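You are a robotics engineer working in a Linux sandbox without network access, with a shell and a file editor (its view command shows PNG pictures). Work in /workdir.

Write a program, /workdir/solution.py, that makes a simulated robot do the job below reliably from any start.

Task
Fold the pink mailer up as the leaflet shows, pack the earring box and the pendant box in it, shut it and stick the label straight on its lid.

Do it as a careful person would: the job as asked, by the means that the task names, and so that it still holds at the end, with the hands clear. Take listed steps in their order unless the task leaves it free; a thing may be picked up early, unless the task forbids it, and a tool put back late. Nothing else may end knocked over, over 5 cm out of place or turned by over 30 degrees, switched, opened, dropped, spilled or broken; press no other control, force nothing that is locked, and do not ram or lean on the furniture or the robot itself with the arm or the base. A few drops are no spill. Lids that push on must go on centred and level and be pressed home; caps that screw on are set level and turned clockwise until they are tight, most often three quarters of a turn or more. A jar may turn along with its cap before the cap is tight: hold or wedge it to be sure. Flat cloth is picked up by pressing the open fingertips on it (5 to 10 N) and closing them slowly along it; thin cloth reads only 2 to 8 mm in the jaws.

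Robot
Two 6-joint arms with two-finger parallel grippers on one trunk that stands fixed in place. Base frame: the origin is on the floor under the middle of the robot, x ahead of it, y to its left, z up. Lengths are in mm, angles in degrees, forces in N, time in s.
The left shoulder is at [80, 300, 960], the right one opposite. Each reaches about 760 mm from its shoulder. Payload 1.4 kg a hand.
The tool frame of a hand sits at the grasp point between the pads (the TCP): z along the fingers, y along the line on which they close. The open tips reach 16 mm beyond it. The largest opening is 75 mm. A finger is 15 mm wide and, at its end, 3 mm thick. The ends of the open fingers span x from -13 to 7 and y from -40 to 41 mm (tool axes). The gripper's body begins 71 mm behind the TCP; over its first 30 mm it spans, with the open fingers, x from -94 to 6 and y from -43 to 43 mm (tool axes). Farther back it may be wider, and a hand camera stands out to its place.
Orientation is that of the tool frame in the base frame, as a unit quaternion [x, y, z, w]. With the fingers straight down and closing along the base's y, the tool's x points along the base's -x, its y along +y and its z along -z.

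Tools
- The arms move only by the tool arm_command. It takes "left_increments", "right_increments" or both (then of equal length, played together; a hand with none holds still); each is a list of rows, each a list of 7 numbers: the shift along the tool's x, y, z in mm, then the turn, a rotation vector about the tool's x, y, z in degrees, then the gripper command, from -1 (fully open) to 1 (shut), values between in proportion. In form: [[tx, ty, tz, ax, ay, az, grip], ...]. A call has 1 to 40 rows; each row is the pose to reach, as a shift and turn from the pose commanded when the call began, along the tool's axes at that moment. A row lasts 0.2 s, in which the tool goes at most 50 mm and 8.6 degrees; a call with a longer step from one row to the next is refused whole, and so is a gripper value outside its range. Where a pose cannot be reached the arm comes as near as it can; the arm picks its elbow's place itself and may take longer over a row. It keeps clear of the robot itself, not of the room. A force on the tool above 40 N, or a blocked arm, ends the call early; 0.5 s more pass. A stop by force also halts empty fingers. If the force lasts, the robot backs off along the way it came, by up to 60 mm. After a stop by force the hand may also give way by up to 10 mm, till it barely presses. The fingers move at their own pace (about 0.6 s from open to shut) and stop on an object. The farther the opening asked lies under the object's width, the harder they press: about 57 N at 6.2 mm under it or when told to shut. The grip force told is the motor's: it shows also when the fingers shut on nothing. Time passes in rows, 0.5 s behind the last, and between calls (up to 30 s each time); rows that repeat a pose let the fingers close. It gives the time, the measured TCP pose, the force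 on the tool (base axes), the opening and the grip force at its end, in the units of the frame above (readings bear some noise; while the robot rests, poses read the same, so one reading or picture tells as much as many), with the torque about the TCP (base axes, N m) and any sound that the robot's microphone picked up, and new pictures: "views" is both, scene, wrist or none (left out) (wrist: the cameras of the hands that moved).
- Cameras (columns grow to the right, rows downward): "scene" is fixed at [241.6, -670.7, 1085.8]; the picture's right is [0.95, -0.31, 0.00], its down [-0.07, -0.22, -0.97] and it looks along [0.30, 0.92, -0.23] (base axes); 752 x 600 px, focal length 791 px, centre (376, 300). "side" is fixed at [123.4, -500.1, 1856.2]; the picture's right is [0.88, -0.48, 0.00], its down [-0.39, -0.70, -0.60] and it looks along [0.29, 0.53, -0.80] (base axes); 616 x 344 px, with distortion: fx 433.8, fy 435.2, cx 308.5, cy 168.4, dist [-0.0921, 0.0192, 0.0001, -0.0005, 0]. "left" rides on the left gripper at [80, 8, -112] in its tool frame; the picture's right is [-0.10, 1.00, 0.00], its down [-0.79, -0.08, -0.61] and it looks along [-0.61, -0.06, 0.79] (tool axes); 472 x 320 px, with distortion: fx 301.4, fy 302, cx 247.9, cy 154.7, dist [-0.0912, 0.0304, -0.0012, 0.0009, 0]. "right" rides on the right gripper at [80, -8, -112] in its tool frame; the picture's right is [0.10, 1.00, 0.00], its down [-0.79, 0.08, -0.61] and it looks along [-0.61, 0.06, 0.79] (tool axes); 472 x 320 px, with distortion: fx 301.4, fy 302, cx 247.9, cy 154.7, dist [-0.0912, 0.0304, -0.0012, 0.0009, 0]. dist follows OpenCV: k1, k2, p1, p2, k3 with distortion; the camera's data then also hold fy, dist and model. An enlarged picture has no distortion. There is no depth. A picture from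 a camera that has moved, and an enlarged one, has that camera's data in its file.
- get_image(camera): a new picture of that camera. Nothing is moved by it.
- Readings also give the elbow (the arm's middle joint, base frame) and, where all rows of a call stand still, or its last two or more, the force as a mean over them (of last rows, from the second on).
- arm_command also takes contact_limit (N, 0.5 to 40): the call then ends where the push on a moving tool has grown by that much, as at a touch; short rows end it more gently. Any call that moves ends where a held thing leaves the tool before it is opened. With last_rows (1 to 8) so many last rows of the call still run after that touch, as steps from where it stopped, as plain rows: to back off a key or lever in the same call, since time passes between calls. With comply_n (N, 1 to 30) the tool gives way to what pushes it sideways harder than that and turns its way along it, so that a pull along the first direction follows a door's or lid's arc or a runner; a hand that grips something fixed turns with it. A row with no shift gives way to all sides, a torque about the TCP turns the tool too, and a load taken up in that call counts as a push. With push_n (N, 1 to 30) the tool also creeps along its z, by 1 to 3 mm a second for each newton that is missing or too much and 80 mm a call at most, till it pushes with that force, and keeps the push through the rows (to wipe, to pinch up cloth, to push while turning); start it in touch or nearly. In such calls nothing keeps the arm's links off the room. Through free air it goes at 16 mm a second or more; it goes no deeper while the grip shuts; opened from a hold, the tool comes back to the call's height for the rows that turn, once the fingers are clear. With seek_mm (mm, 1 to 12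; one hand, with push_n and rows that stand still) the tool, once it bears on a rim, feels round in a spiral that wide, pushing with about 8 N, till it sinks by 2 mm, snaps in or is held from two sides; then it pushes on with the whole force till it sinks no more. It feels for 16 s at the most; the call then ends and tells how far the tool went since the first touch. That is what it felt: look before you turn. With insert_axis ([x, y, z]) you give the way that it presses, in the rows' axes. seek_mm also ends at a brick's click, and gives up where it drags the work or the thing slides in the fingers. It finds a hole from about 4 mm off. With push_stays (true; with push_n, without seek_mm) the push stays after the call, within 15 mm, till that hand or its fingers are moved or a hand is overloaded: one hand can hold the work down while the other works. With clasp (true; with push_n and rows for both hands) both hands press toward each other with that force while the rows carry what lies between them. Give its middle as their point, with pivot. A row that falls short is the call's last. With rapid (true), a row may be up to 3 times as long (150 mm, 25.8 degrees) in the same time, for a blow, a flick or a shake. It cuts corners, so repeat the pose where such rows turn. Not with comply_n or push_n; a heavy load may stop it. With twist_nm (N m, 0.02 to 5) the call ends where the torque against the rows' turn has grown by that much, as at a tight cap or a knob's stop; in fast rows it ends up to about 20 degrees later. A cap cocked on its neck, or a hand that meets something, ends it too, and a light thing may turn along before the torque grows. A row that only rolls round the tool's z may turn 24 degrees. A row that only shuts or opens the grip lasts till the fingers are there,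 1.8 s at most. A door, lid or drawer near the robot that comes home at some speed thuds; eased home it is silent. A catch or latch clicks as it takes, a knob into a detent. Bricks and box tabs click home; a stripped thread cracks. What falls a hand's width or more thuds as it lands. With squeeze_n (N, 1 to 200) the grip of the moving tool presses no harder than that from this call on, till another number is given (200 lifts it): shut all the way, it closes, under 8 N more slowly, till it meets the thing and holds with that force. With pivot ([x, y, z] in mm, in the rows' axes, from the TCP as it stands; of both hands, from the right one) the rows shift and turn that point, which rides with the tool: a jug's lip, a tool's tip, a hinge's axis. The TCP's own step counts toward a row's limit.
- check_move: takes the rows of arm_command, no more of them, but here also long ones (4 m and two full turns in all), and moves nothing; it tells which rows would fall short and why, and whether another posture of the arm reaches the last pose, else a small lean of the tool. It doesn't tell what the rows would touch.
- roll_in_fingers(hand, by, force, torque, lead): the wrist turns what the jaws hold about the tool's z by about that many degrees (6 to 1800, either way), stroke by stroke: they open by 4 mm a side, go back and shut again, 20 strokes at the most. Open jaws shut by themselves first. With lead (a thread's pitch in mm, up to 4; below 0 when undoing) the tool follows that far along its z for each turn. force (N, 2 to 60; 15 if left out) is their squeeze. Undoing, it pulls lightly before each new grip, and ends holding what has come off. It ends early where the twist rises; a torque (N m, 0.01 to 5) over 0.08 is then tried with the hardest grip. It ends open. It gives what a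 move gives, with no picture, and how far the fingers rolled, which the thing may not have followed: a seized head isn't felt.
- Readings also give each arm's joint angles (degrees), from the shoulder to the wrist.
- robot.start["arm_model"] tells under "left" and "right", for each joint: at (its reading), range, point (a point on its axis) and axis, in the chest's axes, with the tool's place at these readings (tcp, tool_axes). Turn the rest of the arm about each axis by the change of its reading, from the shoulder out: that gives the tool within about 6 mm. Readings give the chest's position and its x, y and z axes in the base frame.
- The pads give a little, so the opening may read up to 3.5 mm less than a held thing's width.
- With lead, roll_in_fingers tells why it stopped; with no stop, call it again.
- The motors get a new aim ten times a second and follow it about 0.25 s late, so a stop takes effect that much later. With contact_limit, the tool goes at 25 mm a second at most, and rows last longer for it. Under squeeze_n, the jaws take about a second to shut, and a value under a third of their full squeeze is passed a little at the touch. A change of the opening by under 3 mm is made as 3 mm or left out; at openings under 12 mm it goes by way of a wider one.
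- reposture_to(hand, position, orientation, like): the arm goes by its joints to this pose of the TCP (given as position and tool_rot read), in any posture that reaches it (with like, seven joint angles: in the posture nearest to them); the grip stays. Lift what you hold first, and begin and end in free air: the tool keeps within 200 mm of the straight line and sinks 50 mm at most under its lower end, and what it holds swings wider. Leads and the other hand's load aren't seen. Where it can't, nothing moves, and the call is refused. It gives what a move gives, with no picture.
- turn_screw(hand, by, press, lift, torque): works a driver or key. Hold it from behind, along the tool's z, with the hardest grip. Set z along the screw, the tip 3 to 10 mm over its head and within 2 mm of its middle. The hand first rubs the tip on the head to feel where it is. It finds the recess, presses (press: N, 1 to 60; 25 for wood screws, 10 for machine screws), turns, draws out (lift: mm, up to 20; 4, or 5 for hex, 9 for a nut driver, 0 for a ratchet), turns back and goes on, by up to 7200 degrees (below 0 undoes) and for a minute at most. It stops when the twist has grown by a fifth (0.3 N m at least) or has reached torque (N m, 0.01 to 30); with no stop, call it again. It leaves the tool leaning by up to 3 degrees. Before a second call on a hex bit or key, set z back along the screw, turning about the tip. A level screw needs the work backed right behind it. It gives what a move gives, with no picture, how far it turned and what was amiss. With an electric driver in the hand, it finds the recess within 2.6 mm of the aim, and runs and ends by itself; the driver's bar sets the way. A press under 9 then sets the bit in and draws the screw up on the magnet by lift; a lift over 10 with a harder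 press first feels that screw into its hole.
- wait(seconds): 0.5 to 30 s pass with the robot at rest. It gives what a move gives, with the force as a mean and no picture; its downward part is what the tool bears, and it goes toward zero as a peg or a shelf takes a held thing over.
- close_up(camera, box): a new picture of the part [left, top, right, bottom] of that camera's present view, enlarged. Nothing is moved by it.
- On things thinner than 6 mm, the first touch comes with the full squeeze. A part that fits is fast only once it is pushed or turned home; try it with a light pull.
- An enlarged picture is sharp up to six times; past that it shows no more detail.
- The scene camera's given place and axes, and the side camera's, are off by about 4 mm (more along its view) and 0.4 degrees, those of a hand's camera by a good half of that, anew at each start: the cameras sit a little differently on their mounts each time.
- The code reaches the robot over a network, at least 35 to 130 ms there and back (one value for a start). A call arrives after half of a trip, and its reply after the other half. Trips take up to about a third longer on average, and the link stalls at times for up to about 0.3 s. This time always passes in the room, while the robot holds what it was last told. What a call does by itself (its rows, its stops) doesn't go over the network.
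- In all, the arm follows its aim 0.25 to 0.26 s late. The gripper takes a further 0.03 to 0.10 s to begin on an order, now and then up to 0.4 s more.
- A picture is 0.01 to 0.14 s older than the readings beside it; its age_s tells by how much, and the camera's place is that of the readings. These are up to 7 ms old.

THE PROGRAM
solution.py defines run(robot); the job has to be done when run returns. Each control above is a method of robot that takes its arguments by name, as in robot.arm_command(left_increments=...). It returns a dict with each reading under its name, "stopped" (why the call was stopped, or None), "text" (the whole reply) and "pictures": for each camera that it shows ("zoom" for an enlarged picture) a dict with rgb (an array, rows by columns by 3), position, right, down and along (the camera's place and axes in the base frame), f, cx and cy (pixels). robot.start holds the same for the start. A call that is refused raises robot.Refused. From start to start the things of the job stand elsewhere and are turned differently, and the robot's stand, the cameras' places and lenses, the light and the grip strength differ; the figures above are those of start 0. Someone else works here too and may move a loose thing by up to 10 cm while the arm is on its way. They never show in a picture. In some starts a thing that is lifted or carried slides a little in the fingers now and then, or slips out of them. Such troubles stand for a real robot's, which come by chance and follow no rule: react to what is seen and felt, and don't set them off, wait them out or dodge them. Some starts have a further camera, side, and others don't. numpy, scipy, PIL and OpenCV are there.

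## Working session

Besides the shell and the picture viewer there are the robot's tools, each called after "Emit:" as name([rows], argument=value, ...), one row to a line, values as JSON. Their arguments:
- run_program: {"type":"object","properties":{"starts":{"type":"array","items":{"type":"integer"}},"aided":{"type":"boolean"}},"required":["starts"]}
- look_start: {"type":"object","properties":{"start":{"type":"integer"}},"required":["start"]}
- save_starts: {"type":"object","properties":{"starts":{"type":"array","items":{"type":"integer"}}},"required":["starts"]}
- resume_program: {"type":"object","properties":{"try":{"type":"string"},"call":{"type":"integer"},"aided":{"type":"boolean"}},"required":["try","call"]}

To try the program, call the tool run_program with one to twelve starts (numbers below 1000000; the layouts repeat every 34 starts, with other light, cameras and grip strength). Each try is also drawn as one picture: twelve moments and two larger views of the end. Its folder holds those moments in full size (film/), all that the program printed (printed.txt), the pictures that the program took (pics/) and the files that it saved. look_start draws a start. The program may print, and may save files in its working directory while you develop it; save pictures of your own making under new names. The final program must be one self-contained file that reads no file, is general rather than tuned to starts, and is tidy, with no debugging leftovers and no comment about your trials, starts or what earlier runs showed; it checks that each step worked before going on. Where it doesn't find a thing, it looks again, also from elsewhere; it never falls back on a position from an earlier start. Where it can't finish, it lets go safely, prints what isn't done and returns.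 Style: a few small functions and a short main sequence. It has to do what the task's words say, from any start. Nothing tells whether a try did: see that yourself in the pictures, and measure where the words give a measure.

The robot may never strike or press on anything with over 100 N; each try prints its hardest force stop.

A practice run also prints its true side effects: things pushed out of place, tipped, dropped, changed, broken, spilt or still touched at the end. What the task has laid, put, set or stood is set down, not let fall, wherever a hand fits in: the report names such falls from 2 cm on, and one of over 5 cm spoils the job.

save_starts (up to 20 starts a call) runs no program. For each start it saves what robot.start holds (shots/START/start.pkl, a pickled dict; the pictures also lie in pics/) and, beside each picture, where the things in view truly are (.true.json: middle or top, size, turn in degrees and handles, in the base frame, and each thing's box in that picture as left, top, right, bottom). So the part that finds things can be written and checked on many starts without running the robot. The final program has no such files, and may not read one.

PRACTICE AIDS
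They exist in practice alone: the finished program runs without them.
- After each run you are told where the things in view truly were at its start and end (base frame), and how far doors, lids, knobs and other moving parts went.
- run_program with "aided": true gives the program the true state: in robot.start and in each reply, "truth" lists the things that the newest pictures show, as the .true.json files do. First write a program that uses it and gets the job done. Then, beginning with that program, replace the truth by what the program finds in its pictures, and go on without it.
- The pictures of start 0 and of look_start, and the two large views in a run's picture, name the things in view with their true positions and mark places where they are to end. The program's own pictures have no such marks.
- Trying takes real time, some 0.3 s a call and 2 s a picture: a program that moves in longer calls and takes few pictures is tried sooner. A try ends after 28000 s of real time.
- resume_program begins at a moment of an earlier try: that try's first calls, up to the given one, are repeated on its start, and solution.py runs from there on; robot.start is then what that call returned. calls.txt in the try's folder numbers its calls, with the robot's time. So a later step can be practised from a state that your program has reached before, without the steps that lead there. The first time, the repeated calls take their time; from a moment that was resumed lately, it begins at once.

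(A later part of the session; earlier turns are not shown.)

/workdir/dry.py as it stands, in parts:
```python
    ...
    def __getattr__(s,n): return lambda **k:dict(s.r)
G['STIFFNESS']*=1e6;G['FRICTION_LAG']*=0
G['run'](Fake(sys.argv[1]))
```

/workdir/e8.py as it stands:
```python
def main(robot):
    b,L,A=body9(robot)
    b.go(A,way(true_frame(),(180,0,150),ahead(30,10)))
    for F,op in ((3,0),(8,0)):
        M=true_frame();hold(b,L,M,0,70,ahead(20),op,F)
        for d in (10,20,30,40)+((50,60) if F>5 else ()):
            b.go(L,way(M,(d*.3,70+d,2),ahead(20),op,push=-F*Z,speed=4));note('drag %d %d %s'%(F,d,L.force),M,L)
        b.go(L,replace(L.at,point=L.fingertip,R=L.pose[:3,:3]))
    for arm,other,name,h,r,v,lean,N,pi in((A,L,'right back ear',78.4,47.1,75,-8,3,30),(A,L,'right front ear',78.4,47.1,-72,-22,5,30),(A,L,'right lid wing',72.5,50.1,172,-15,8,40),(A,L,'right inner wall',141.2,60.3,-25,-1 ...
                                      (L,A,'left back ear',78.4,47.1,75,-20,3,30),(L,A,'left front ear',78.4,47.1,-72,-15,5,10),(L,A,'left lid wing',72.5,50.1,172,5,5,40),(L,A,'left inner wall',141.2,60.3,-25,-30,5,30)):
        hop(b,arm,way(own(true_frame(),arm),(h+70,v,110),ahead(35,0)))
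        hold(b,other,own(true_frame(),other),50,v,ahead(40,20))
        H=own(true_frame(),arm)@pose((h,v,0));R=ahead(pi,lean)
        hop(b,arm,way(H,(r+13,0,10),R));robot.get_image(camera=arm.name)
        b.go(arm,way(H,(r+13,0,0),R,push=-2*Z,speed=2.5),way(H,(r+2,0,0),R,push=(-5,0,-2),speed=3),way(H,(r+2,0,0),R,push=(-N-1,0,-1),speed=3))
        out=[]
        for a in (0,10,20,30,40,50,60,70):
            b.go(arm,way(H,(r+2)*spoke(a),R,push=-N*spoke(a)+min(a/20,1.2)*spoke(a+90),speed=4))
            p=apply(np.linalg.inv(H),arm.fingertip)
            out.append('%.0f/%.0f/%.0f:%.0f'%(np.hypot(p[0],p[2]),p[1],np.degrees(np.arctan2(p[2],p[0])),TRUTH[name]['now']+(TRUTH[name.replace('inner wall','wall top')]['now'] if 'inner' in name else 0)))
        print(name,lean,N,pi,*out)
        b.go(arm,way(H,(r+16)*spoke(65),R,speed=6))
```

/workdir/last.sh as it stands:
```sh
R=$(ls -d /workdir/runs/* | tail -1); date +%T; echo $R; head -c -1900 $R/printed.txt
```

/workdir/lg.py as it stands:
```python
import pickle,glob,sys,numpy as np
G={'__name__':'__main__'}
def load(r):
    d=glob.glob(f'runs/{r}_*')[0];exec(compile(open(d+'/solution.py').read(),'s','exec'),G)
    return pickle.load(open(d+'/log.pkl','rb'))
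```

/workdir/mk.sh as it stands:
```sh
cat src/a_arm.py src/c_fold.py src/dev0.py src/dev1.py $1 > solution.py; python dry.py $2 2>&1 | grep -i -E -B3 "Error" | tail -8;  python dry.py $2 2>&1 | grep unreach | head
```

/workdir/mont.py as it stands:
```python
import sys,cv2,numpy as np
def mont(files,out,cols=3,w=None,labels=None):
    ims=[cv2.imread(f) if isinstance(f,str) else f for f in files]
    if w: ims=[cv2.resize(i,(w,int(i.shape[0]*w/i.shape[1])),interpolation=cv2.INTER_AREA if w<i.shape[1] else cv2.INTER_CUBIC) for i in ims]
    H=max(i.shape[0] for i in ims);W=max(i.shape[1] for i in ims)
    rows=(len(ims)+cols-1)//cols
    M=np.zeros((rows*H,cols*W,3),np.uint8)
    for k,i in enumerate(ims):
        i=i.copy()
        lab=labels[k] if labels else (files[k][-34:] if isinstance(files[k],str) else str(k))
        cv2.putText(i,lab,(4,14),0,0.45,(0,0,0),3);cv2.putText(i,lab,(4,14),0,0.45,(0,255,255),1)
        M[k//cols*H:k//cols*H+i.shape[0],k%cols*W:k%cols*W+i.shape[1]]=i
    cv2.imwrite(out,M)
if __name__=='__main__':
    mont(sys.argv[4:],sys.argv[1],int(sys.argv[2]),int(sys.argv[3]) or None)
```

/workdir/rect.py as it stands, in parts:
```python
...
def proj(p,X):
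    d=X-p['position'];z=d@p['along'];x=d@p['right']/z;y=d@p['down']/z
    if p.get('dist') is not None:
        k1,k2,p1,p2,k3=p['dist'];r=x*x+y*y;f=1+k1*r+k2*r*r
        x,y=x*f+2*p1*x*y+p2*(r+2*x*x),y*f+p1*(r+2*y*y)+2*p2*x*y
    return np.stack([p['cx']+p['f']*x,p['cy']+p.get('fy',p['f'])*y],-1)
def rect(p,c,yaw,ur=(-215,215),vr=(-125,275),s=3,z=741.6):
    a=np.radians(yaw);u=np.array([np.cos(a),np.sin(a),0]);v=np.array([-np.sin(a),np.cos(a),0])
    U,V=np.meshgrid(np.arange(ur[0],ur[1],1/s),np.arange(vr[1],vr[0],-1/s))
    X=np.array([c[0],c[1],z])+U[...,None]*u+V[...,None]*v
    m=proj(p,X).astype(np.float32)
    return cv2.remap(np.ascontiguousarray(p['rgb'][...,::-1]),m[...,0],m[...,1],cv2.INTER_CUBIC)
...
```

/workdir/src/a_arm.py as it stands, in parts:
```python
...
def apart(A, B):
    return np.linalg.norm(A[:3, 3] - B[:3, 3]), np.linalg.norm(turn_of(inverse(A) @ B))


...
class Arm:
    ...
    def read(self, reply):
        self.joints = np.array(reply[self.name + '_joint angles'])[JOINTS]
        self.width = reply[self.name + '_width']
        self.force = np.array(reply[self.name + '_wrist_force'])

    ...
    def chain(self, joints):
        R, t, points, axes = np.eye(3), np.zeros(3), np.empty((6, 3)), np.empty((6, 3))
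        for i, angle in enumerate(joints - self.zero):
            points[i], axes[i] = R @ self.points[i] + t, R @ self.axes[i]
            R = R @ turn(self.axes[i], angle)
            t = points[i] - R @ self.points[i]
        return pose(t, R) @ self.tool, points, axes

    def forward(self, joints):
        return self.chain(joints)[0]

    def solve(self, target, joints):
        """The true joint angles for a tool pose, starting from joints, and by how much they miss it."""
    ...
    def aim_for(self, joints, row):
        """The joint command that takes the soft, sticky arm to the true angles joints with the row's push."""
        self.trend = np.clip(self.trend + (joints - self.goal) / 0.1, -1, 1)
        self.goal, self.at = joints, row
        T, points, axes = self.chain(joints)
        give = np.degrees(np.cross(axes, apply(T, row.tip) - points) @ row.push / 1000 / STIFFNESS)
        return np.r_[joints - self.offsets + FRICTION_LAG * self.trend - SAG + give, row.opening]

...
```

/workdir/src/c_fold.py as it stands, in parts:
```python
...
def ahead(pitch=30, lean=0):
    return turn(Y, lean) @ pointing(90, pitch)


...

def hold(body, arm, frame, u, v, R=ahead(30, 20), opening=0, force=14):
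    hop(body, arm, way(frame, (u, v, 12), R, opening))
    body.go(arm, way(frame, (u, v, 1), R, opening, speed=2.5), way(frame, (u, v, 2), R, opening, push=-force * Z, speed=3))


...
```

```bash
cd /workdir && . ./last.sh
```

```text
05:42:27
/workdir/runs/020_start9
6 drag 3 10 [-7.5  3.6  4.9] [-1 70  3] M399,17,741,-76,0 
7 drag 3 20 [-7.5  2.6  5. ] [ 4 81  3] M409,15,741,-75,0 
8 drag 3 30 [-7.5  4.1  3.6] [ 8 91  3] M419,14,741,-75,0 
9 drag 3 40 [-6.6  3.8  3.9] [ 11 102   3] M430,14,741,-75,0 
13 drag 8 10 [-7.1  2.6  9.6] [ 1 71  3] M430,14,741,-75,0 
14 drag 8 20 [-7.5  3.2 10.1] [ 1 72  3] M430,14,741,-75,0 
15 drag 8 30 [-9.5  3.  11.4] [ 2 72  3] M430,14,741,-75,0 
16 drag 8 40 [-9.1  2.3 11.3] [ 5 83  3] M440,14,741,-75,0 
17 drag 8 50 [-7.4  1.3  9.6] [10 96  2] M454,12,741,-75,0 
18 drag 8 60 [-0.9 -2.7 12.4] [ 13 103   1] M462,11,741,-74,0 
unreachable left [533.22  28.2  850.  ] [ 30.21  64.56  31.79  70.67 101.53  42.21] 11.538947293847272
STOPPED 22 stopped in row 11 (left hand): the arm was blocked (hand on something outside); the commanded pose is now the measured one
right back ear -8 3 30 42/0/4:3 40/-0/7:3 38/1/21:0 29/-3/36:0 27/-5/52:0 27/-8/64:0 29/-9/79:0 31/-12/88:0
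right front ear -22 5 30 46/-2/1:0 46/-2/5:4 46/-2/16:15 46/-2/28:26 46/-2/39:36 46/-2/49:48 47/-2/60:59 46/-3/77:78
unreachable right [673.15 -69.99 850.  ] [20.94 69.15 28.7  45.72 92.25  3.19] 25.599255452179165
unreachable right [673.15 -69.99 850.  ] [20.94 69.15 28.7  45.72 92.25  3.19] 25.599255452038815
STOPPED 52 stopped in row 11 (left hand): the arm was blocked (hand on something outside); the commanded pose is now the measured one
unreachable right [671.13 -63.39 850.  ] [ 26.09  70.61  28.3   40.83 107.17  -2.89] 10.66066904907438
unreachable right [664.35 -41.21 773.49] [ 28.32  83.68  18.5   38.49 108.6   -0.96] 3.796730534421265
unreachable right [662.47 -35.
```

```bash
cd /workdir && python - <<'EOF'
from lg import *
for run in('019','020'):
  L=load(run);arms={h:G['Arm'](h,L[0]) for h in('left','right')};cmd={h:a.pose for h,a in arms.items()};out=[]
  for l in L[1:]:
    if l['call']!='arm_command': continue
    for h,a in arms.items():
        a.read(l);rows=l['kw'].get(h+'_increments')
        if rows:
            Ts=[cmd[h]@G['pose'](r[:3],G['turn'](r[3:6],1)) for r in rows];cmd[h]=Ts[-1];d=G['apart'](cmd[h],a.pose)
            if l['stopped']: print(l['n'],h,'STOP',len(rows),np.array([G['apart'](T,a.pose) for T in Ts[-4:]]).ravel())
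            elif d[0]>17: out.append('%d%s %.0f/%.1f F%.0f'%(l['n'],h[0],*d,np.linalg.norm(a.force)))
    if l['stopped']: cmd={h:a.pose for h,a in arms.items()}
  print(out)
EOF
```

```text
['5l 37/6.0 F8', '6l 38/0.5 F17', '7l 29/4.6 F9', '11l 88/16.2 F10', '13r 35/6.2 F7', '17r 83/13.0 F16', '19r 20/2.3 F3', '22r 93/16.3 F13', '24l 39/7.5 F8', '28l 80/14.1 F18', '35l 99/17.1 F12', '37r 55/11.0 F11', '41r 69/12.5 F17', '47l 86/15.8 F9', '56r 83/15.1 F11']
22 left STOP 11 [ 61.45  10.38  78.91  13.68  96.23  16.98 113.38  20.29]
52 left STOP 11 [ 69.79  11.32  89.63  14.83 109.24  18.34 128.59  21.85]
67 left STOP 11 [50.54  8.75 65.61 11.81 80.64 14.87 95.77 17.95]
82 right STOP 11 [ 68.1   10.38  87.01  13.7  105.75  17.01 124.3   20.34]
97 right STOP 11 [50.97  8.88 66.06 11.88 81.1  14.88 96.54 17.94]
112 right STOP 11 [ 80.54  11.38 102.18  14.9  123.54  18.43 144.62  21.95]
['8l 18/1.7 F9', '9l 18/1.9 F9', '12l 40/6.1 F10', '13l 41/5.0 F12', '14l 40/3.5 F13', '15l 41/2.0 F15', '16l 42/2.3 F15', '17l 42/3.0 F12', '18l 42/1.7 F13', '19l 47/5.8 F9', '25r 25/3.9 F9', '27r 28/3.6 F3', '28r 26/2.9 F5', '29r 25/2.5 F3', '30r 24/2.3 F2', '31r 24/2.1 F3', '32r 22/1.9 F2', '34r 17/1.5 F8', '37l 84/16.0 F9', '40r 33/6.5 F8', '41r 29/5.3 F6', '42r 37/6.8 F6', '43r 37/6.7 F7', '44r 34/6.6 F5', '45r 31/6.1 F5', '46r 28/5.6 F5', '47r 24/4.7 F4', '53r 29/0.6 F2', '55r 18/1.4 F1', '70r 25/4.4 F8', '72r 22/2.9 F4', '73r 23/2.9 F3', '74r 19/2.1 F3', '75r 19/2.1 F3', '76r 18/2.0 F3', '77r 17/2.0 F3', '79r 17/1.9 F2', '85l 19/3.2 F7', '87l 26/4.1 F4', '88l 21/2.5 F3', '89l 20/2.4 F2', '100l 32/6.2 F7', '101l 24/4.3 F6', '102l 31/6.1 F4', '103l 22/3.9 F3', '117l 23/2.0 F3', '118l 22/1.6 F3', '119l 23/1.7 F4', '120l 21/1.7 F3', '121l 17/1.2 F2', '126r 208/4.2 F3', '127r 215/3.8 F10', '130l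 35/7.4 F9', '131l 28/5.8 F8']
```

```bash
cd /workdir && python - <<'EOF'
s=open('src/a_arm.py').read()
s=s.replace("""        return np.r_[joints - self.offsets""","""        give /= max(1, *np.divide(apart(T, self.forward(joints + give)), (70, 13)))
        return np.r_[joints - self.offsets""")
open('src/a_arm.py','w').write(s)
s=open('src/c_fold.py').read()
s=s.replace("force=14","force=11")
open('src/c_fold.py','w').write(s)
s=open('e8.py').read()
a=s.index("    for F,op");b=s.index("    for arm,other")
s=s[:a]+s[b:]
s=s.replace("ahead(40,20))","ahead(30,15))")
open('e8.py','w').write(s)
s=open('dry.py').read()
s=s.replace("G['STIFFNESS']","G['TRUTH'].update({n:{'now':50} for n in G['SHORT']});G['STIFFNESS']")
open('dry.py','w').write(s)
EOF
sh mk.sh e8.py 9
```

```text
(no output)
```

Emit:
run_program(starts=[9], aided=true)

```text
start 9: the program ran to its end; ended at 262 s after 124 calls; force stops 0; side effects: mailer right back ear is still touched; picture: runs/021_start9/film.png
truly, at the start (base frame, mm): pink mailer middle [398.0, 17.0, 741.0], turned -76.0 degrees; earring box middle [448.0, 272.0, 749.0], turned 8.0 degrees; pink mailer inside top [402.0, 18.0, 742.0], turned -76.0 degrees; pendant box middle [369.0, 354.0, 749.0], turned 118.0 degrees; label middle [578.0, -217.0, 802.0], turned -81.0 degrees; black clay slug middle [435.0, -420.0, 747.0], turned -90.0 degrees; white clay slug middle [435.0, -485.0, 747.0], turned -90.0 degrees; pink mailer left inner wall middle [355.0, 183.0, 741.0], turned to -0.0 degrees (shut 90.0, open 0.0); pink mailer left front ear middle [297.0, 95.0, 741.0], turned to -0.0 degrees (shut 90.0, open 0.0); pink mailer left wall top middle [363.0, 154.0, 741.0], turned to -0.0 degrees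 (shut 90.0, open 0.0); pink mailer left outer wall middle [370.0, 124.0, 741.0], turned to -0.0 degrees (shut 90.0, open 0.0); purple clay slug middle [505.0, -425.0, 747.0], turned -90.0 degrees; pink clay slug middle [505.0, -490.0, 747.0], turned -90.0 degrees; pink mailer left back ear middle [449.0, 134.0, 741.0], turned to 0.0 degrees (shut 90.0, open 0.0); pink mailer front wall middle [321.0, -3.0, 741.0], turned to 0.0 degrees (shut 90.0, open 0.0); daisy clay bead middle [435.0, 370.0, 748.0], turned -90.0 degrees
truly, at the end (base frame, mm): pink mailer middle [305.0, 79.0, 741.0], turned -90.0 degrees; earring box middle [448.0, 272.0, 749.0], turned 8.0 degrees; pink mailer inside top [309.0, 79.0, 742.0], turned -90.0 degrees; pendant box middle [369.0, 354.0, 749.0], turned 118.0 degrees; label middle [578.0, -217.0, 802.0], turned -81.0 degrees; pink mailer right back ear middle [384.0, -21.0, 741.0], turned to 0.0 degrees (shut 90.0, open 0.0); pink mailer right lid wing middle [465.0, -14.0, 741.0], turned to 1.0 degrees (shut 90.0, open 0.0); pink mailer back wall middle [385.0, 79.0, 741.0], turned to -0.0 degrees (shut 90.0, open 0.0); pink mailer right outer wall middle [305.0, -31.0, 741.0], turned to 0.0 degrees (shut 90.0, open 0.0); pink mailer right wall top middle [305.0, -62.0, 741.0], turned to 0.0 degrees (shut 90.0, open 0.0); pink mailer lid middle [464.0, 80.0, 741.0], turned to 0.1 degrees (shut 90.0, open 0.0); pink mailer right inner wall middle [306.0, -93.0, 741.0], turned to -0.0 degrees (shut 90.0, open 0.0); pink mailer left inner wall middle [304.0, 251.0, 741.0], turned to -0.0 degrees (shut 90.0, open 0.0); pink mailer left wall top middle [304.0, 220.0, 741.0], turned to -0.0 degrees (shut 90.0, open 0.0); pink mailer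 tuck flap middle [539.0, 80.0, 741.0], turned to 0.1 degrees (shut 90.0, open 0.0); pink mailer right front ear middle [227.0, -22.0, 741.0], turned to 0.2 degrees (shut 90.0, open 0.0)
truly, parts that move: pink mailer left inner wall turns from 90 (shut) to 0 (open) degrees: -0 at the start, -0 to -0 on the way, -0 at the end; pink mailer left front ear turns from 90 (shut) to 0 (open) degrees: -0 at the start, -0 to -0 on the way, 0 at the end; pink mailer left wall top turns from 90 (shut) to 0 (open) degrees: -0 at the start, -0 to -0 on the way, -0 at the end; pink mailer left outer wall turns from 90 (shut) to 0 (open) degrees: -0 at the start, -0 to -0 on the way, 0 at the end; pink mailer left back ear turns from 90 (shut) to 0 (open) degrees: 0 at the start, 0 to 0.1 on the way, 0.1 at the end; pink mailer front wall turns from 90 (shut) to 0 (open) degrees: 0 at the start, 0 to 0.1 on the way, 0.1 at the end; pink mailer right inner wall turns from 90 (shut) to 0 (open) degrees: -0 at the start, -0 to -0 on the way, -0 at the end; pink mailer right wall top turns from 90 (shut) to 0 (open) degrees: -0 at the start, -0 to -0 on the way, 0 at the end
right back ear -8 3 30 47/-5/0:0 46/-4/4:2 47/-4/14:12 47/-4/23:20 32/-3/52:4 33/-5/62:4 32/-8/72:4 35/-9/85:4
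right front ear -22 5 30 52/-4/-0:0 37/1/10:0 34/3/17:0 34/4/19:0 34/4/19:0 34/4/19:0 34/4/19:0 34/4/19:0
right lid wing -15 8 40 11/14/23:0 17/17/58:0 17/12/56:0 19/8/55:0 16/-3/38:0 17/-10/28:0 18/-13/38:0 19/-17/30:0
right inner wall -15 5 15 90/17/-1:-0 72/19/1:-0 63/19/9:-0 58/13/15:-0 55/7/21:-0 51/4/30:-0 49/4/39:-0 46/0/48:-0
left back ear -20 3 30 58/24/107:0 62/22/102:0 70/22/101:0 77/22/101:0 84/19/102:0 92/18/104:0 99/17/105:0 103/16/108:0
left front ear -15 5 10 62/29/128:0 66/26/123:0 74/25/120:0 80/24/118:0 85/24/117:0 92/21/117:0 96/18/118:0 98/15/118:0
unreachable right [574.86  68.18 850.  ] [32.01 78.97  7.69 60.33 81.81 15.56] 18.601716257360774
left lid wing 5 5 40 72/17/103:0 85/20/102:0 92/17/101:0 96/14/100:0 98/11/100:0 99/7/100:0 100/3/102:0 100/0/103:0
unreachable right [574.86  68.18 850.  ] [32.01 68.26 29.69 48.6  81.84 15.64] 16.200279245436768
unreachable right [392.52 -10.79 850.  ] [ 36.05 116.19   3.7   86.36  82.65  16.69] 346.2407267705397
unreachable right [392.52 -10.79 752.  ] [ 36.14 116.19   3.7   86.36  82.95  17.06] 270.73092479564497
STOPPED 110 stopped in row 26 (right hand): the arm was blocked (hand on something outside); the commanded pose is now the measured one
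left inner wall -30 5 30 97/0/39:-0 104/2/45:-0 107/2/50:-0 109/1/56:-0 113/-2/61:-0 116/-4/66:-0 118/-7/70:-0 116/-15/71:-0
```

View /workdir/runs/021_start9/film.png

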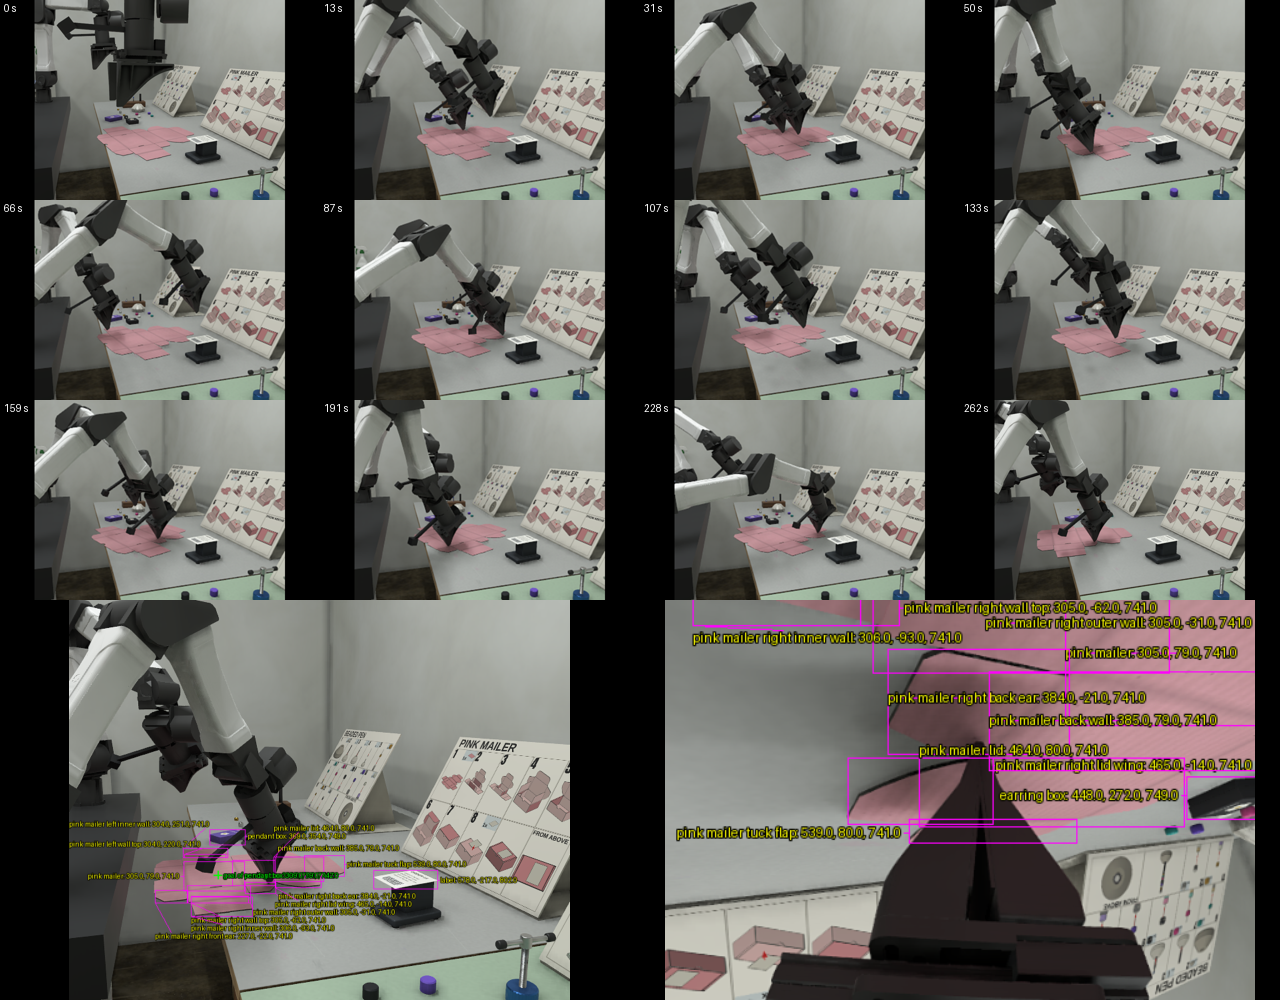

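```bash
cd /workdir && python - <<'EOF'
from lg import *
L=load('021');arms={h:G['Arm'](h,L[0]) for h in('left','right')}
arms['right'].offsets=np.array([0.62,0.19,-0.3,0.36,1.87,-2.42]);arms['left'].offsets=np.array([1.22,-1.65,2.79,-3.69,1.26,-0.47])
for l in L[4:44]:
    if l['call']!='arm_command' or l['n'] in (12,13,14,15,16,27,28,29,30,31,42,43): continue
    for a in arms.values(): a.read(l)
    print(l['n'],list(l['kw'])[0][0],*[(G['apply'](a.pose,(6.5,0,16)).round(),a.force.round()) for a in arms.values()].__repr__().replace('array','').replace(' ','').split('),(('),G['ang'](l))
EOF
```

```text
4 r [(([273.,188.,1000.]),([0.,1.,0.]) [507.,-107.,853.]),([-2.,-2.,0.]))] M398,17,741,-76,0 
5 l [(([458.,83.,753.]),([-0.,1.,1.]) [508.,-107.,854.]),([-3.,-2.,1.]))] M398,17,741,-76,0 
6 l [(([454.,85.,740.]),([2.,-1.,9.]) [508.,-106.,853.]),([-3.,-3.,0.]))] M398,17,741,-75,0 
7 r [(([455.,85.,740.]),([2.,-2.,8.]) [508.,-96.,754.]),([0.,-0.,2.]))] M398,17,741,-75,0 
9 r [(([454.,85.,740.]),([2.,-1.,8.]) [498.,-85.,740.]),([-4.,-6.,1.]))] M398,17,741,-76,0 
10 r [(([454.,85.,740.]),([3.,-0.,7.]) [498.,-86.,740.]),([-3.,-5.,2.]))] M398,17,741,-75,0 
11 r [(([454.,85.,740.]),([4.,-1.,8.]) [499.,-85.,743.]),([-0.,-3.,-2.]))] M398,17,741,-75,0 rBE2
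17 r [(([454.,86.,739.]),([2.,-1.,8.]) [483.,-45.,775.]),([-3.,-2.,-1.]))] M398,18,741,-75,0 rBE4
18 r [(([454.,85.,740.]),([3.,-1.,7.]) [493.,-62.,792.]),([3.,3.,-2.]))] M398,18,741,-75,0 rBE4
19 r [(([454.,85.,740.]),([3.,-2.,7.]) [369.,-142.,851.]),([3.,3.,-0.]))] M398,18,741,-75,0 
20 l [(([310.,48.,784.]),([2.,4.,11.]) [368.,-143.,851.]),([3.,3.,-1.]))] M398,18,741,-75,0 
21 l [(([307.,43.,779.]),([5.,6.,18.]) [369.,-142.,851.]),([4.,2.,-0.]))] M398,18,741,-75,0 
22 r [(([307.,43.,779.]),([3.,6.,20.]) [364.,-132.,750.]),([-1.,0.,2.]))] M398,18,741,-75,0 rBE4
24 r [(([307.,43.,779.]),([4.,6.,19.]) [359.,-128.,740.]),([-2.,-7.,5.]))] M398,18,741,-75,0 rBE4
25 r [(([306.,42.,779.]),([3.,6.,19.]) [358.,-128.,740.]),([-1.,-4.,4.]))] M398,18,741,-75,0 rBE4
26 r [(([307.,42.,779.]),([3.,6.,19.]) [359.,-111.,746.]),([-0.,0.,-2.]))] M398,23,741,-76,0 rBE4
32 r [(([307.,41.,779.]),([4.,7.,19.]) [361.,-106.,751.]),([0.,-0.,-3.]))] M398,23,741,-76,0 rBE4
33 r [(([307.,41.,779.]),([5.,6.,19.]) [370.,-121.,779.]),([2.,4.,-2.]))] M398,23,741,-76,0 rBE4
34 r [(([307.,42.,778.]),([3.,5.,20.]) [614.,-97.,858.]),([-9.,-3.,-2.]))] M398,23,741,-76,0 rBE4
35 l [(([582.,92.,829.]),([-1.,1.,2.]) [615.,-97.,858.]),([-8.,-2.,-1.]))] M398,23,741,-76,0 rBE4
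36 l [(([548.,102.,777.]),([0.,0.,1.]) [615.,-97.,857.]),([-8.,-2.,-1.]))] M398,23,741,-76,0 rBE4
37 r [(([545.,101.,776.]),([0.,1.,2.]) [619.,-87.,753.]),([-1.,-0.,2.]))] M398,23,741,-76,0 rBE4
39 r [(([545.,101.,776.]),([-0.,1.,2.]) [596.,-12.,743.]),([-4.,-2.,1.]))] M386,36,741,-68,0 rBE4
40 r [(([545.,101.,776.]),([-1.,1.,1.]) [599.,-12.,744.]),([-3.,-1.,1.]))] M385,37,741,-68,0 rBE4
41 r [(([545.,101.,775.]),([-0.,1.,2.]) [601.,-11.,755.]),([6.,3.,-3.]))] M385,37,741,-68,0 rBE4
```

```bash
cd /workdir && python - <<'EOF'
from lg import *
import re
L=load('021')
base={x.split(':')[0] for x in L[5]['text'].split('\n')}
for l in L[1:]:
    if l['call']=='arm_command':
        for x in l['text'].split('\n'):
            if x.split(':')[0] not in base and 'joints allow' not in x: print(l['n'],x[:260])
print(L[20].keys())
EOF
python mont.py v/a.png 3 500 shots/9/pics/000_side.png shots/23/pics/000_side.png shots/6/pics/000_side.png shots/23/pics/000_scene.png shots/6/pics/000_scene.png shots/16/pics/000_scene.png; cat rect.py
```

```text
20 left hand out of reach, approached as far as the arm can: row 32 (row 32: the arm would meet the robot's body; short by 3.0 mm and 0.0 degrees)
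21 left hand out of reach, approached as far as the arm can: row 6 (row 6: the arm would meet the robot's body; short by 8.0 mm and 2.0 degrees)
24 right hand out of reach, approached as far as the arm can: row 9 (row 9: the arm would meet the other arm; short by 9.0 mm and 2.0 degrees)
28 right hand out of reach, approached as far as the arm can: row 2 (row 2: the arm would meet the other arm; short by 4.0 mm and 0.0 degrees)
29 right hand out of reach, approached as far as the arm can: row 2 (row 2: the arm would meet the other arm; short by 5.0 mm and 1.0 degrees)
30 right hand out of reach, approached as far as the arm can: row 2 (row 2: the arm would meet the other arm; short by 4.0 mm and 1.0 degrees)
31 right hand out of reach, approached as far as the arm can: row 2 (row 2: the arm would meet the other arm; short by 3.0 mm and 1.0 degrees)
32 right hand out of reach, approached as far as the arm can: row 1 (row 1: the arm would meet the other arm; short by 6.0 mm and 1.0 degrees)
110 stops so far: 1
110 stopped in row 26 (right hand): the arm was blocked (hand on something outside); the commanded pose is now the measured one
111 stops so far: 1
112 stops so far: 1
113 left hand out of reach, approached as far as the arm can: row 19 (row 19: the arm would meet the robot's body; short by 19.0 mm and 0.0 degrees)
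113 stops so far: 1
115 left hand out of reach, approached as far as the arm can: row 2 (row 2: the arm would meet the robot's body; short by 5.0 mm and 0.0 degrees)
115 stops so far: 1
116 stops so far: 1
117 stops so far: 1
118 stops so far: 1
119 stops so far: 1
120 stops so far: 1
121 stops so far: 1
122 stops so far: 1
123 stops so far: 1
124 stops so far: 1
dict_keys(['stopped', 'text', 'time_s', 'left_position', 'left_tool_rot', 'left_wrist_force', 'left_torque', 'left_width', 'left_grip_force', 'left_joint angles', 'left_elbow', 'left hand out of reach, approached as far as the arm can', 'right_position', 'right_tool_rot', 'right_wrist_force', 'right_torque', 'right_width', 'right_grip_force', 'right_joint angles', 'right_elbow', "left joints allow a turn about the tool's z of", 'chest position', 'chest axes', 'truth', 'pictures', 'call', 'kw', 'n'])
import pickle,numpy as np,cv2
def proj(p,X):
    d=X-p['position'];z=d@p['along'];x=d@p['right']/z;y=d@p['down']/z
    if p.get('dist') is not None:
        k1,k2,p1,p2,k3=p['dist'];r=x*x+y*y;f=1+k1*r+k2*r*r
        x,y=x*f+2*p1*x*y+p2*(r+2*x*x),y*f+p1*(r+2*y*y)+2*p2*x*y
    return np.stack([p['cx']+p['f']*x,p['cy']+p.get('fy',p['f'])*y],-1)
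def rect(p,c,yaw,ur=(-215,215),vr=(-125,275),s=3,z=741.6):
    a=np.radians(yaw);u=np.array([np.cos(a),np.sin(a),0]);v=np.array([-np.sin(a),np.cos(a),0])
    U,V=np.meshgrid(np.arange(ur[0],ur[1],1/s),np.arange(vr[1],vr[0],-1/s))
    X=np.array([c[0],c[1],z])+U[...,None]*u+V[...,None]*v
    m=proj(p,X).astype(np.float32)
    return cv2.remap(np.ascontiguousarray(p['rgb'][...,::-1]),m[...,0],m[...,1],cv2.INTER_CUBIC)
if __name__=='__main__':
    L=pickle.load(open('runs/004_start9/log.pkl','rb'))
    Z=[l['pictures']['zoom'] for l in L if 'zoom' in l.get('pictures',{})]
    print({k:v for k,v in Z[1].items() if k!='rgb'})
    im=rect(Z[1],(398,17),-76)
    for u in range(-200,201,50):
        cv2.line(im,((u+215)*3,0),((u+215)*3,10),(0,0,0));cv2.putText(im,str(u),((u+215)*3,22),0,.4,(0,0,0))
    cv2.imwrite('v/a.jpg',im)
```

View /workdir/v/a.png

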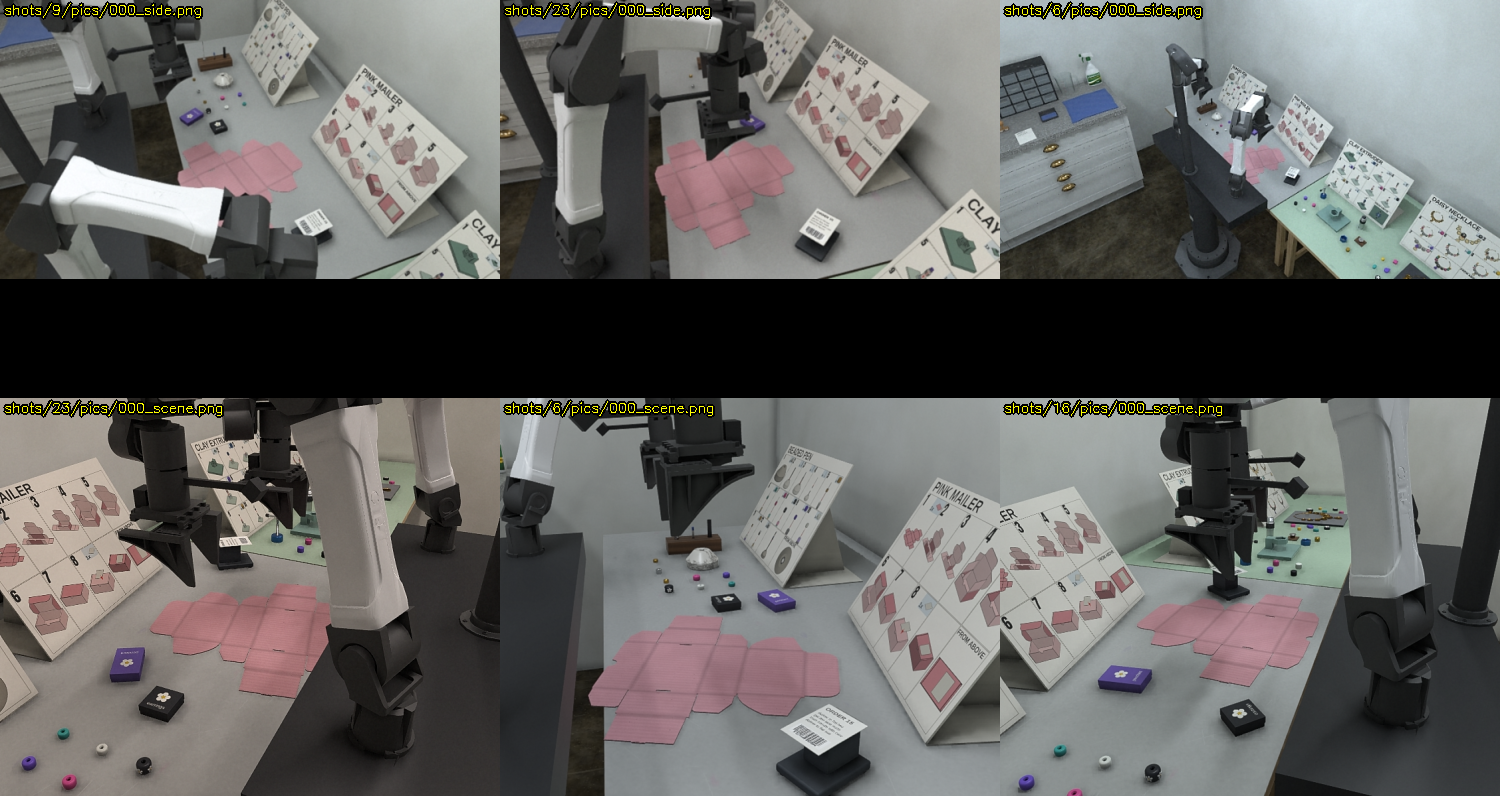

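```bash
cd /workdir && python - <<'EOF'
import pickle,numpy as np,cv2
from rect import *
def ray(p,u,v):
    return np.array(p['position']),np.array(p['along'])+(u-p['cx'])/p['f']*np.array(p['right'])+(v-p['cy'])/p['f']*np.array(p['down'])
def tri(rays):
    A=0;b=0
    for o,d in rays:
        d=d/np.linalg.norm(d);P=np.eye(3)-np.outer(d,d);A=A+P;b=b+P@o
    return np.linalg.solve(A,b)
P={s:pickle.load(open(f'shots/{s}/start.pkl','rb'))['pictures'] for s in range(34)}
r=[]
for s,(u,v) in ((6,(82,136)),(23,(243,384)),(16,(275,374))):
    p=P[s]['scene'];k=p['rgb'].shape[1]/500;r.append(ray(p,u*k,v*k))
r.append(ray(P[0]['scene'],64,286))
print('platform corner',tri(r))
o,d=ray(P[6]['scene'],83*P[6]['scene']['rgb'].shape[1]/500,178*P[6]['scene']['rgb'].shape[1]/500);print(o+d*(tri(r)[1]-o[1])/d[1])
tiles=[]
for s in (6,23,16,24,2,8,9,32,0,29,7,30):
    im=rect(P[s]['scene'],(0,0),-90,(-500,600),(100,950),0.36,740)
    for x in range(200,950,100): cv2.line(im,(0,int((950-x)*.36)),(400,int((950-x)*.36)),(0,255,255),1);cv2.putText(im,str(x),(0,int((950-x)*.36)),0,.35,(0,0,255))
    cv2.putText(im,str(s),(180,14),0,.5,(255,0,0),2);tiles.append(im)
cv2.imwrite('v/a.jpg',np.vstack([np.hstack(tiles[i:i+4]) for i in range(0,12,4)]))
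EOF
```

```text
platform corner [165.47797712 421.74389697 858.01951524]
[154.71691716 421.74389697 759.02605382]
```

View /workdir/v/a.jpg

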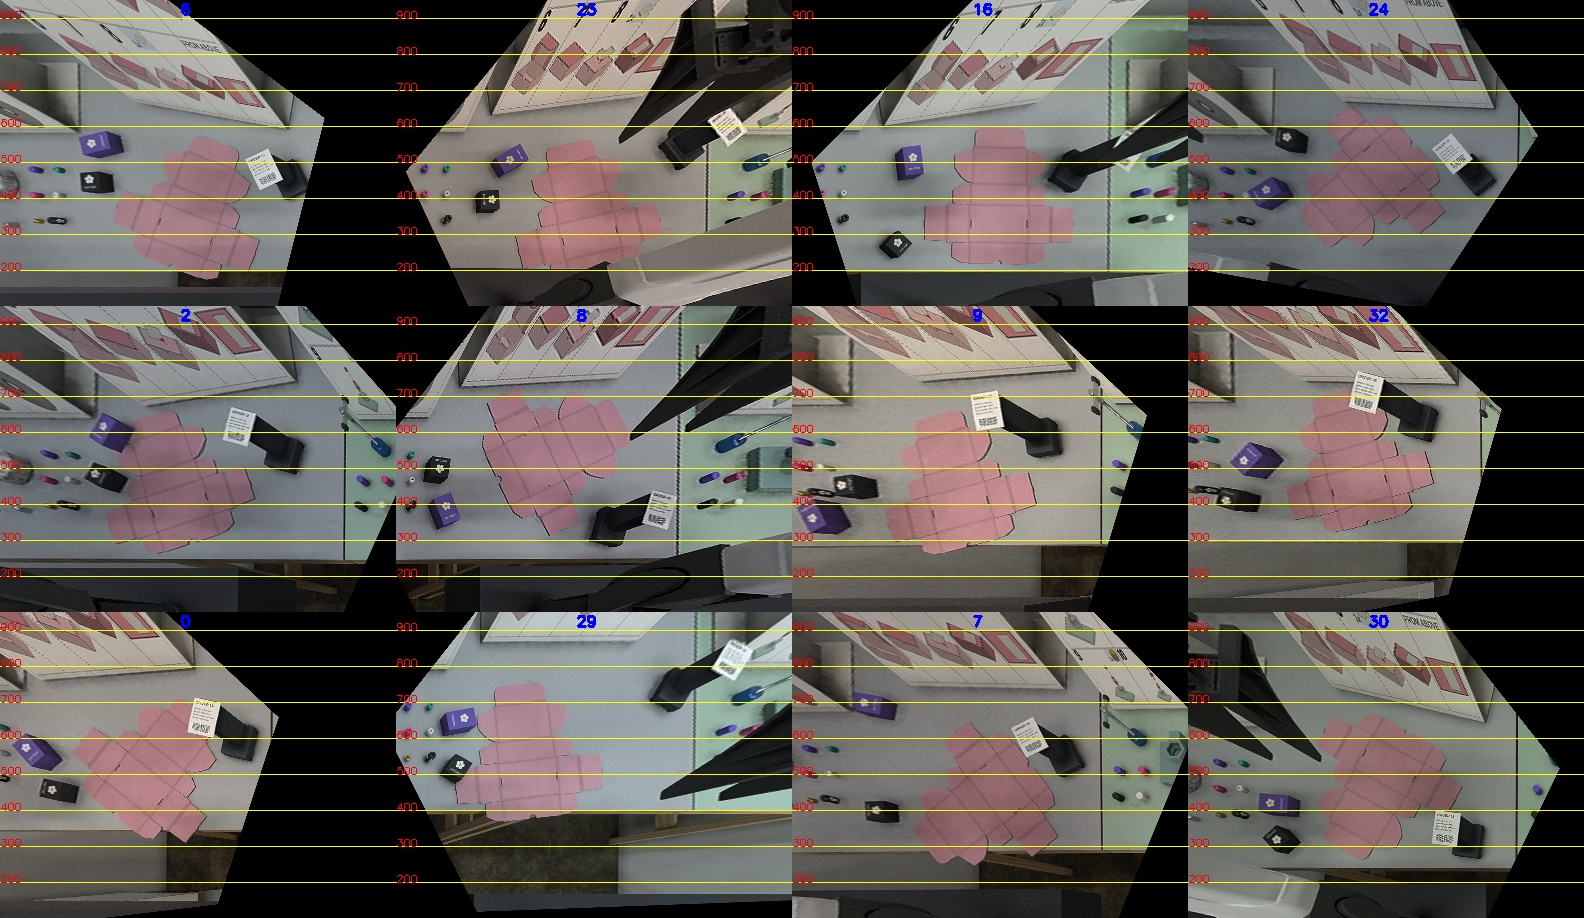

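```bash
cd /workdir && cat > shape.py <<'EOF'
import numpy as np,cv2
from scipy.spatial import cKDTree
def seg(a,b,r,step=12):
    n=int(np.linalg.norm(np.subtract(a,b))/step)+2
    return np.c_[np.linspace(a,b,n),np.full(n,r)]
def hand(w):
    S=[]
    for s in(1,-1):
        for z,x0,t in((14,-5,3),(5,-13,5),(-11,-29,7),(-28,-45,13),(-42,-65,19),(-56,-96,24)):
            S.append(seg((6.5-t/2,s*(w/2+t/2),z),(x0+t/2,s*(w/2+t/2),z),t/2,8))
    for y in(-31,-10,10,31): S.append(seg((-6,y,-77),(-86,y,-77),12))
    S+=[seg((-44,0,-100),(-44,0,-175),30),seg((0,0,-124),(85,0,-124),7),[[90,0,-122,14]]]
    return np.vstack(S)
def spheres(arm,q,w):
    T,P,A=arm.chain(q);H=hand(w);H[:,:3]=H[:,:3]@T[:3,:3].T+T[:3,3]
    c=T[:3,:3]@(-44,0,-166)+T[:3,3];d=c-P[3];d=A[4]*np.sign(A[4]@d)
    return np.vstack([H,seg(c,c+d*62,30),seg(c,P[3],30),seg(P[3]-A[3]*15,P[3]+A[3]*15,30),seg(P[3],P[2],30),seg(P[2],P[1],32)])
def gap(a,b):
    D=np.linalg.norm(a[:,None,:3]-b[:,:3],axis=2)-a[:,None,3]-b[:,3];return D.min()
def platform(a):
    d=np.c_[a[:,0]-162,a[:,2]-860];return (np.linalg.norm(np.maximum(d,0),axis=1)+np.minimum(d.max(1),0)-a[:,3]).min()
if __name__=='__main__':
    from lg import *;from rect import proj
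    L=load('019');l=[l for l in L if 'zoom' in l.get('pictures',{})][1];ims=[]
    for p,r in((L[0]['pictures']['side'],L[0]),(dict(L[0]['pictures']['scene'],rgb=cv2.imread(sorted(glob.glob('runs/019*/film/*'))[11])[...,::-1]),L[-2])):
        im=p['rgb'][...,::-1].copy();print(im.shape)
        for h,o in(('right',[0.62,0.19,-0.3,0.36,1.87,-2.42]),('left',[1.22,-1.65,2.79,-3.69,1.26,-0.47])):
            a=G['Arm'](h,L[0]);a.read(r);S=spheres(a,a.joints+o,a.width)
            for s,u in zip(S[::2],proj(p,S[::2,:3])):
                z=(s[:3]-p['position'])@p['along']
                if z>50 and abs(u).max()<3000: cv2.circle(im,tuple(u.astype(int)),int(s[3]*p['f']/z),(0,255,0) if h=='right' else (0,0,255))
        ims.append(cv2.resize(im,(600,im.shape[0]*600//im.shape[1])))
    cv2.imwrite('v/a.jpg',np.vstack(ims))
EOF
ls runs/019*/film | head -14 | tr '\n' ' '; python shape.py
```

```text
00_0s.png 01_16s.png 02_29s.png 03_49s.png 04_68s.png 05_81s.png 06_102s.png 07_117s.png 08_140s.png 09_169s.png 10_191s.png 11_216s.png (344, 616, 3)
(400, 640, 3)
```

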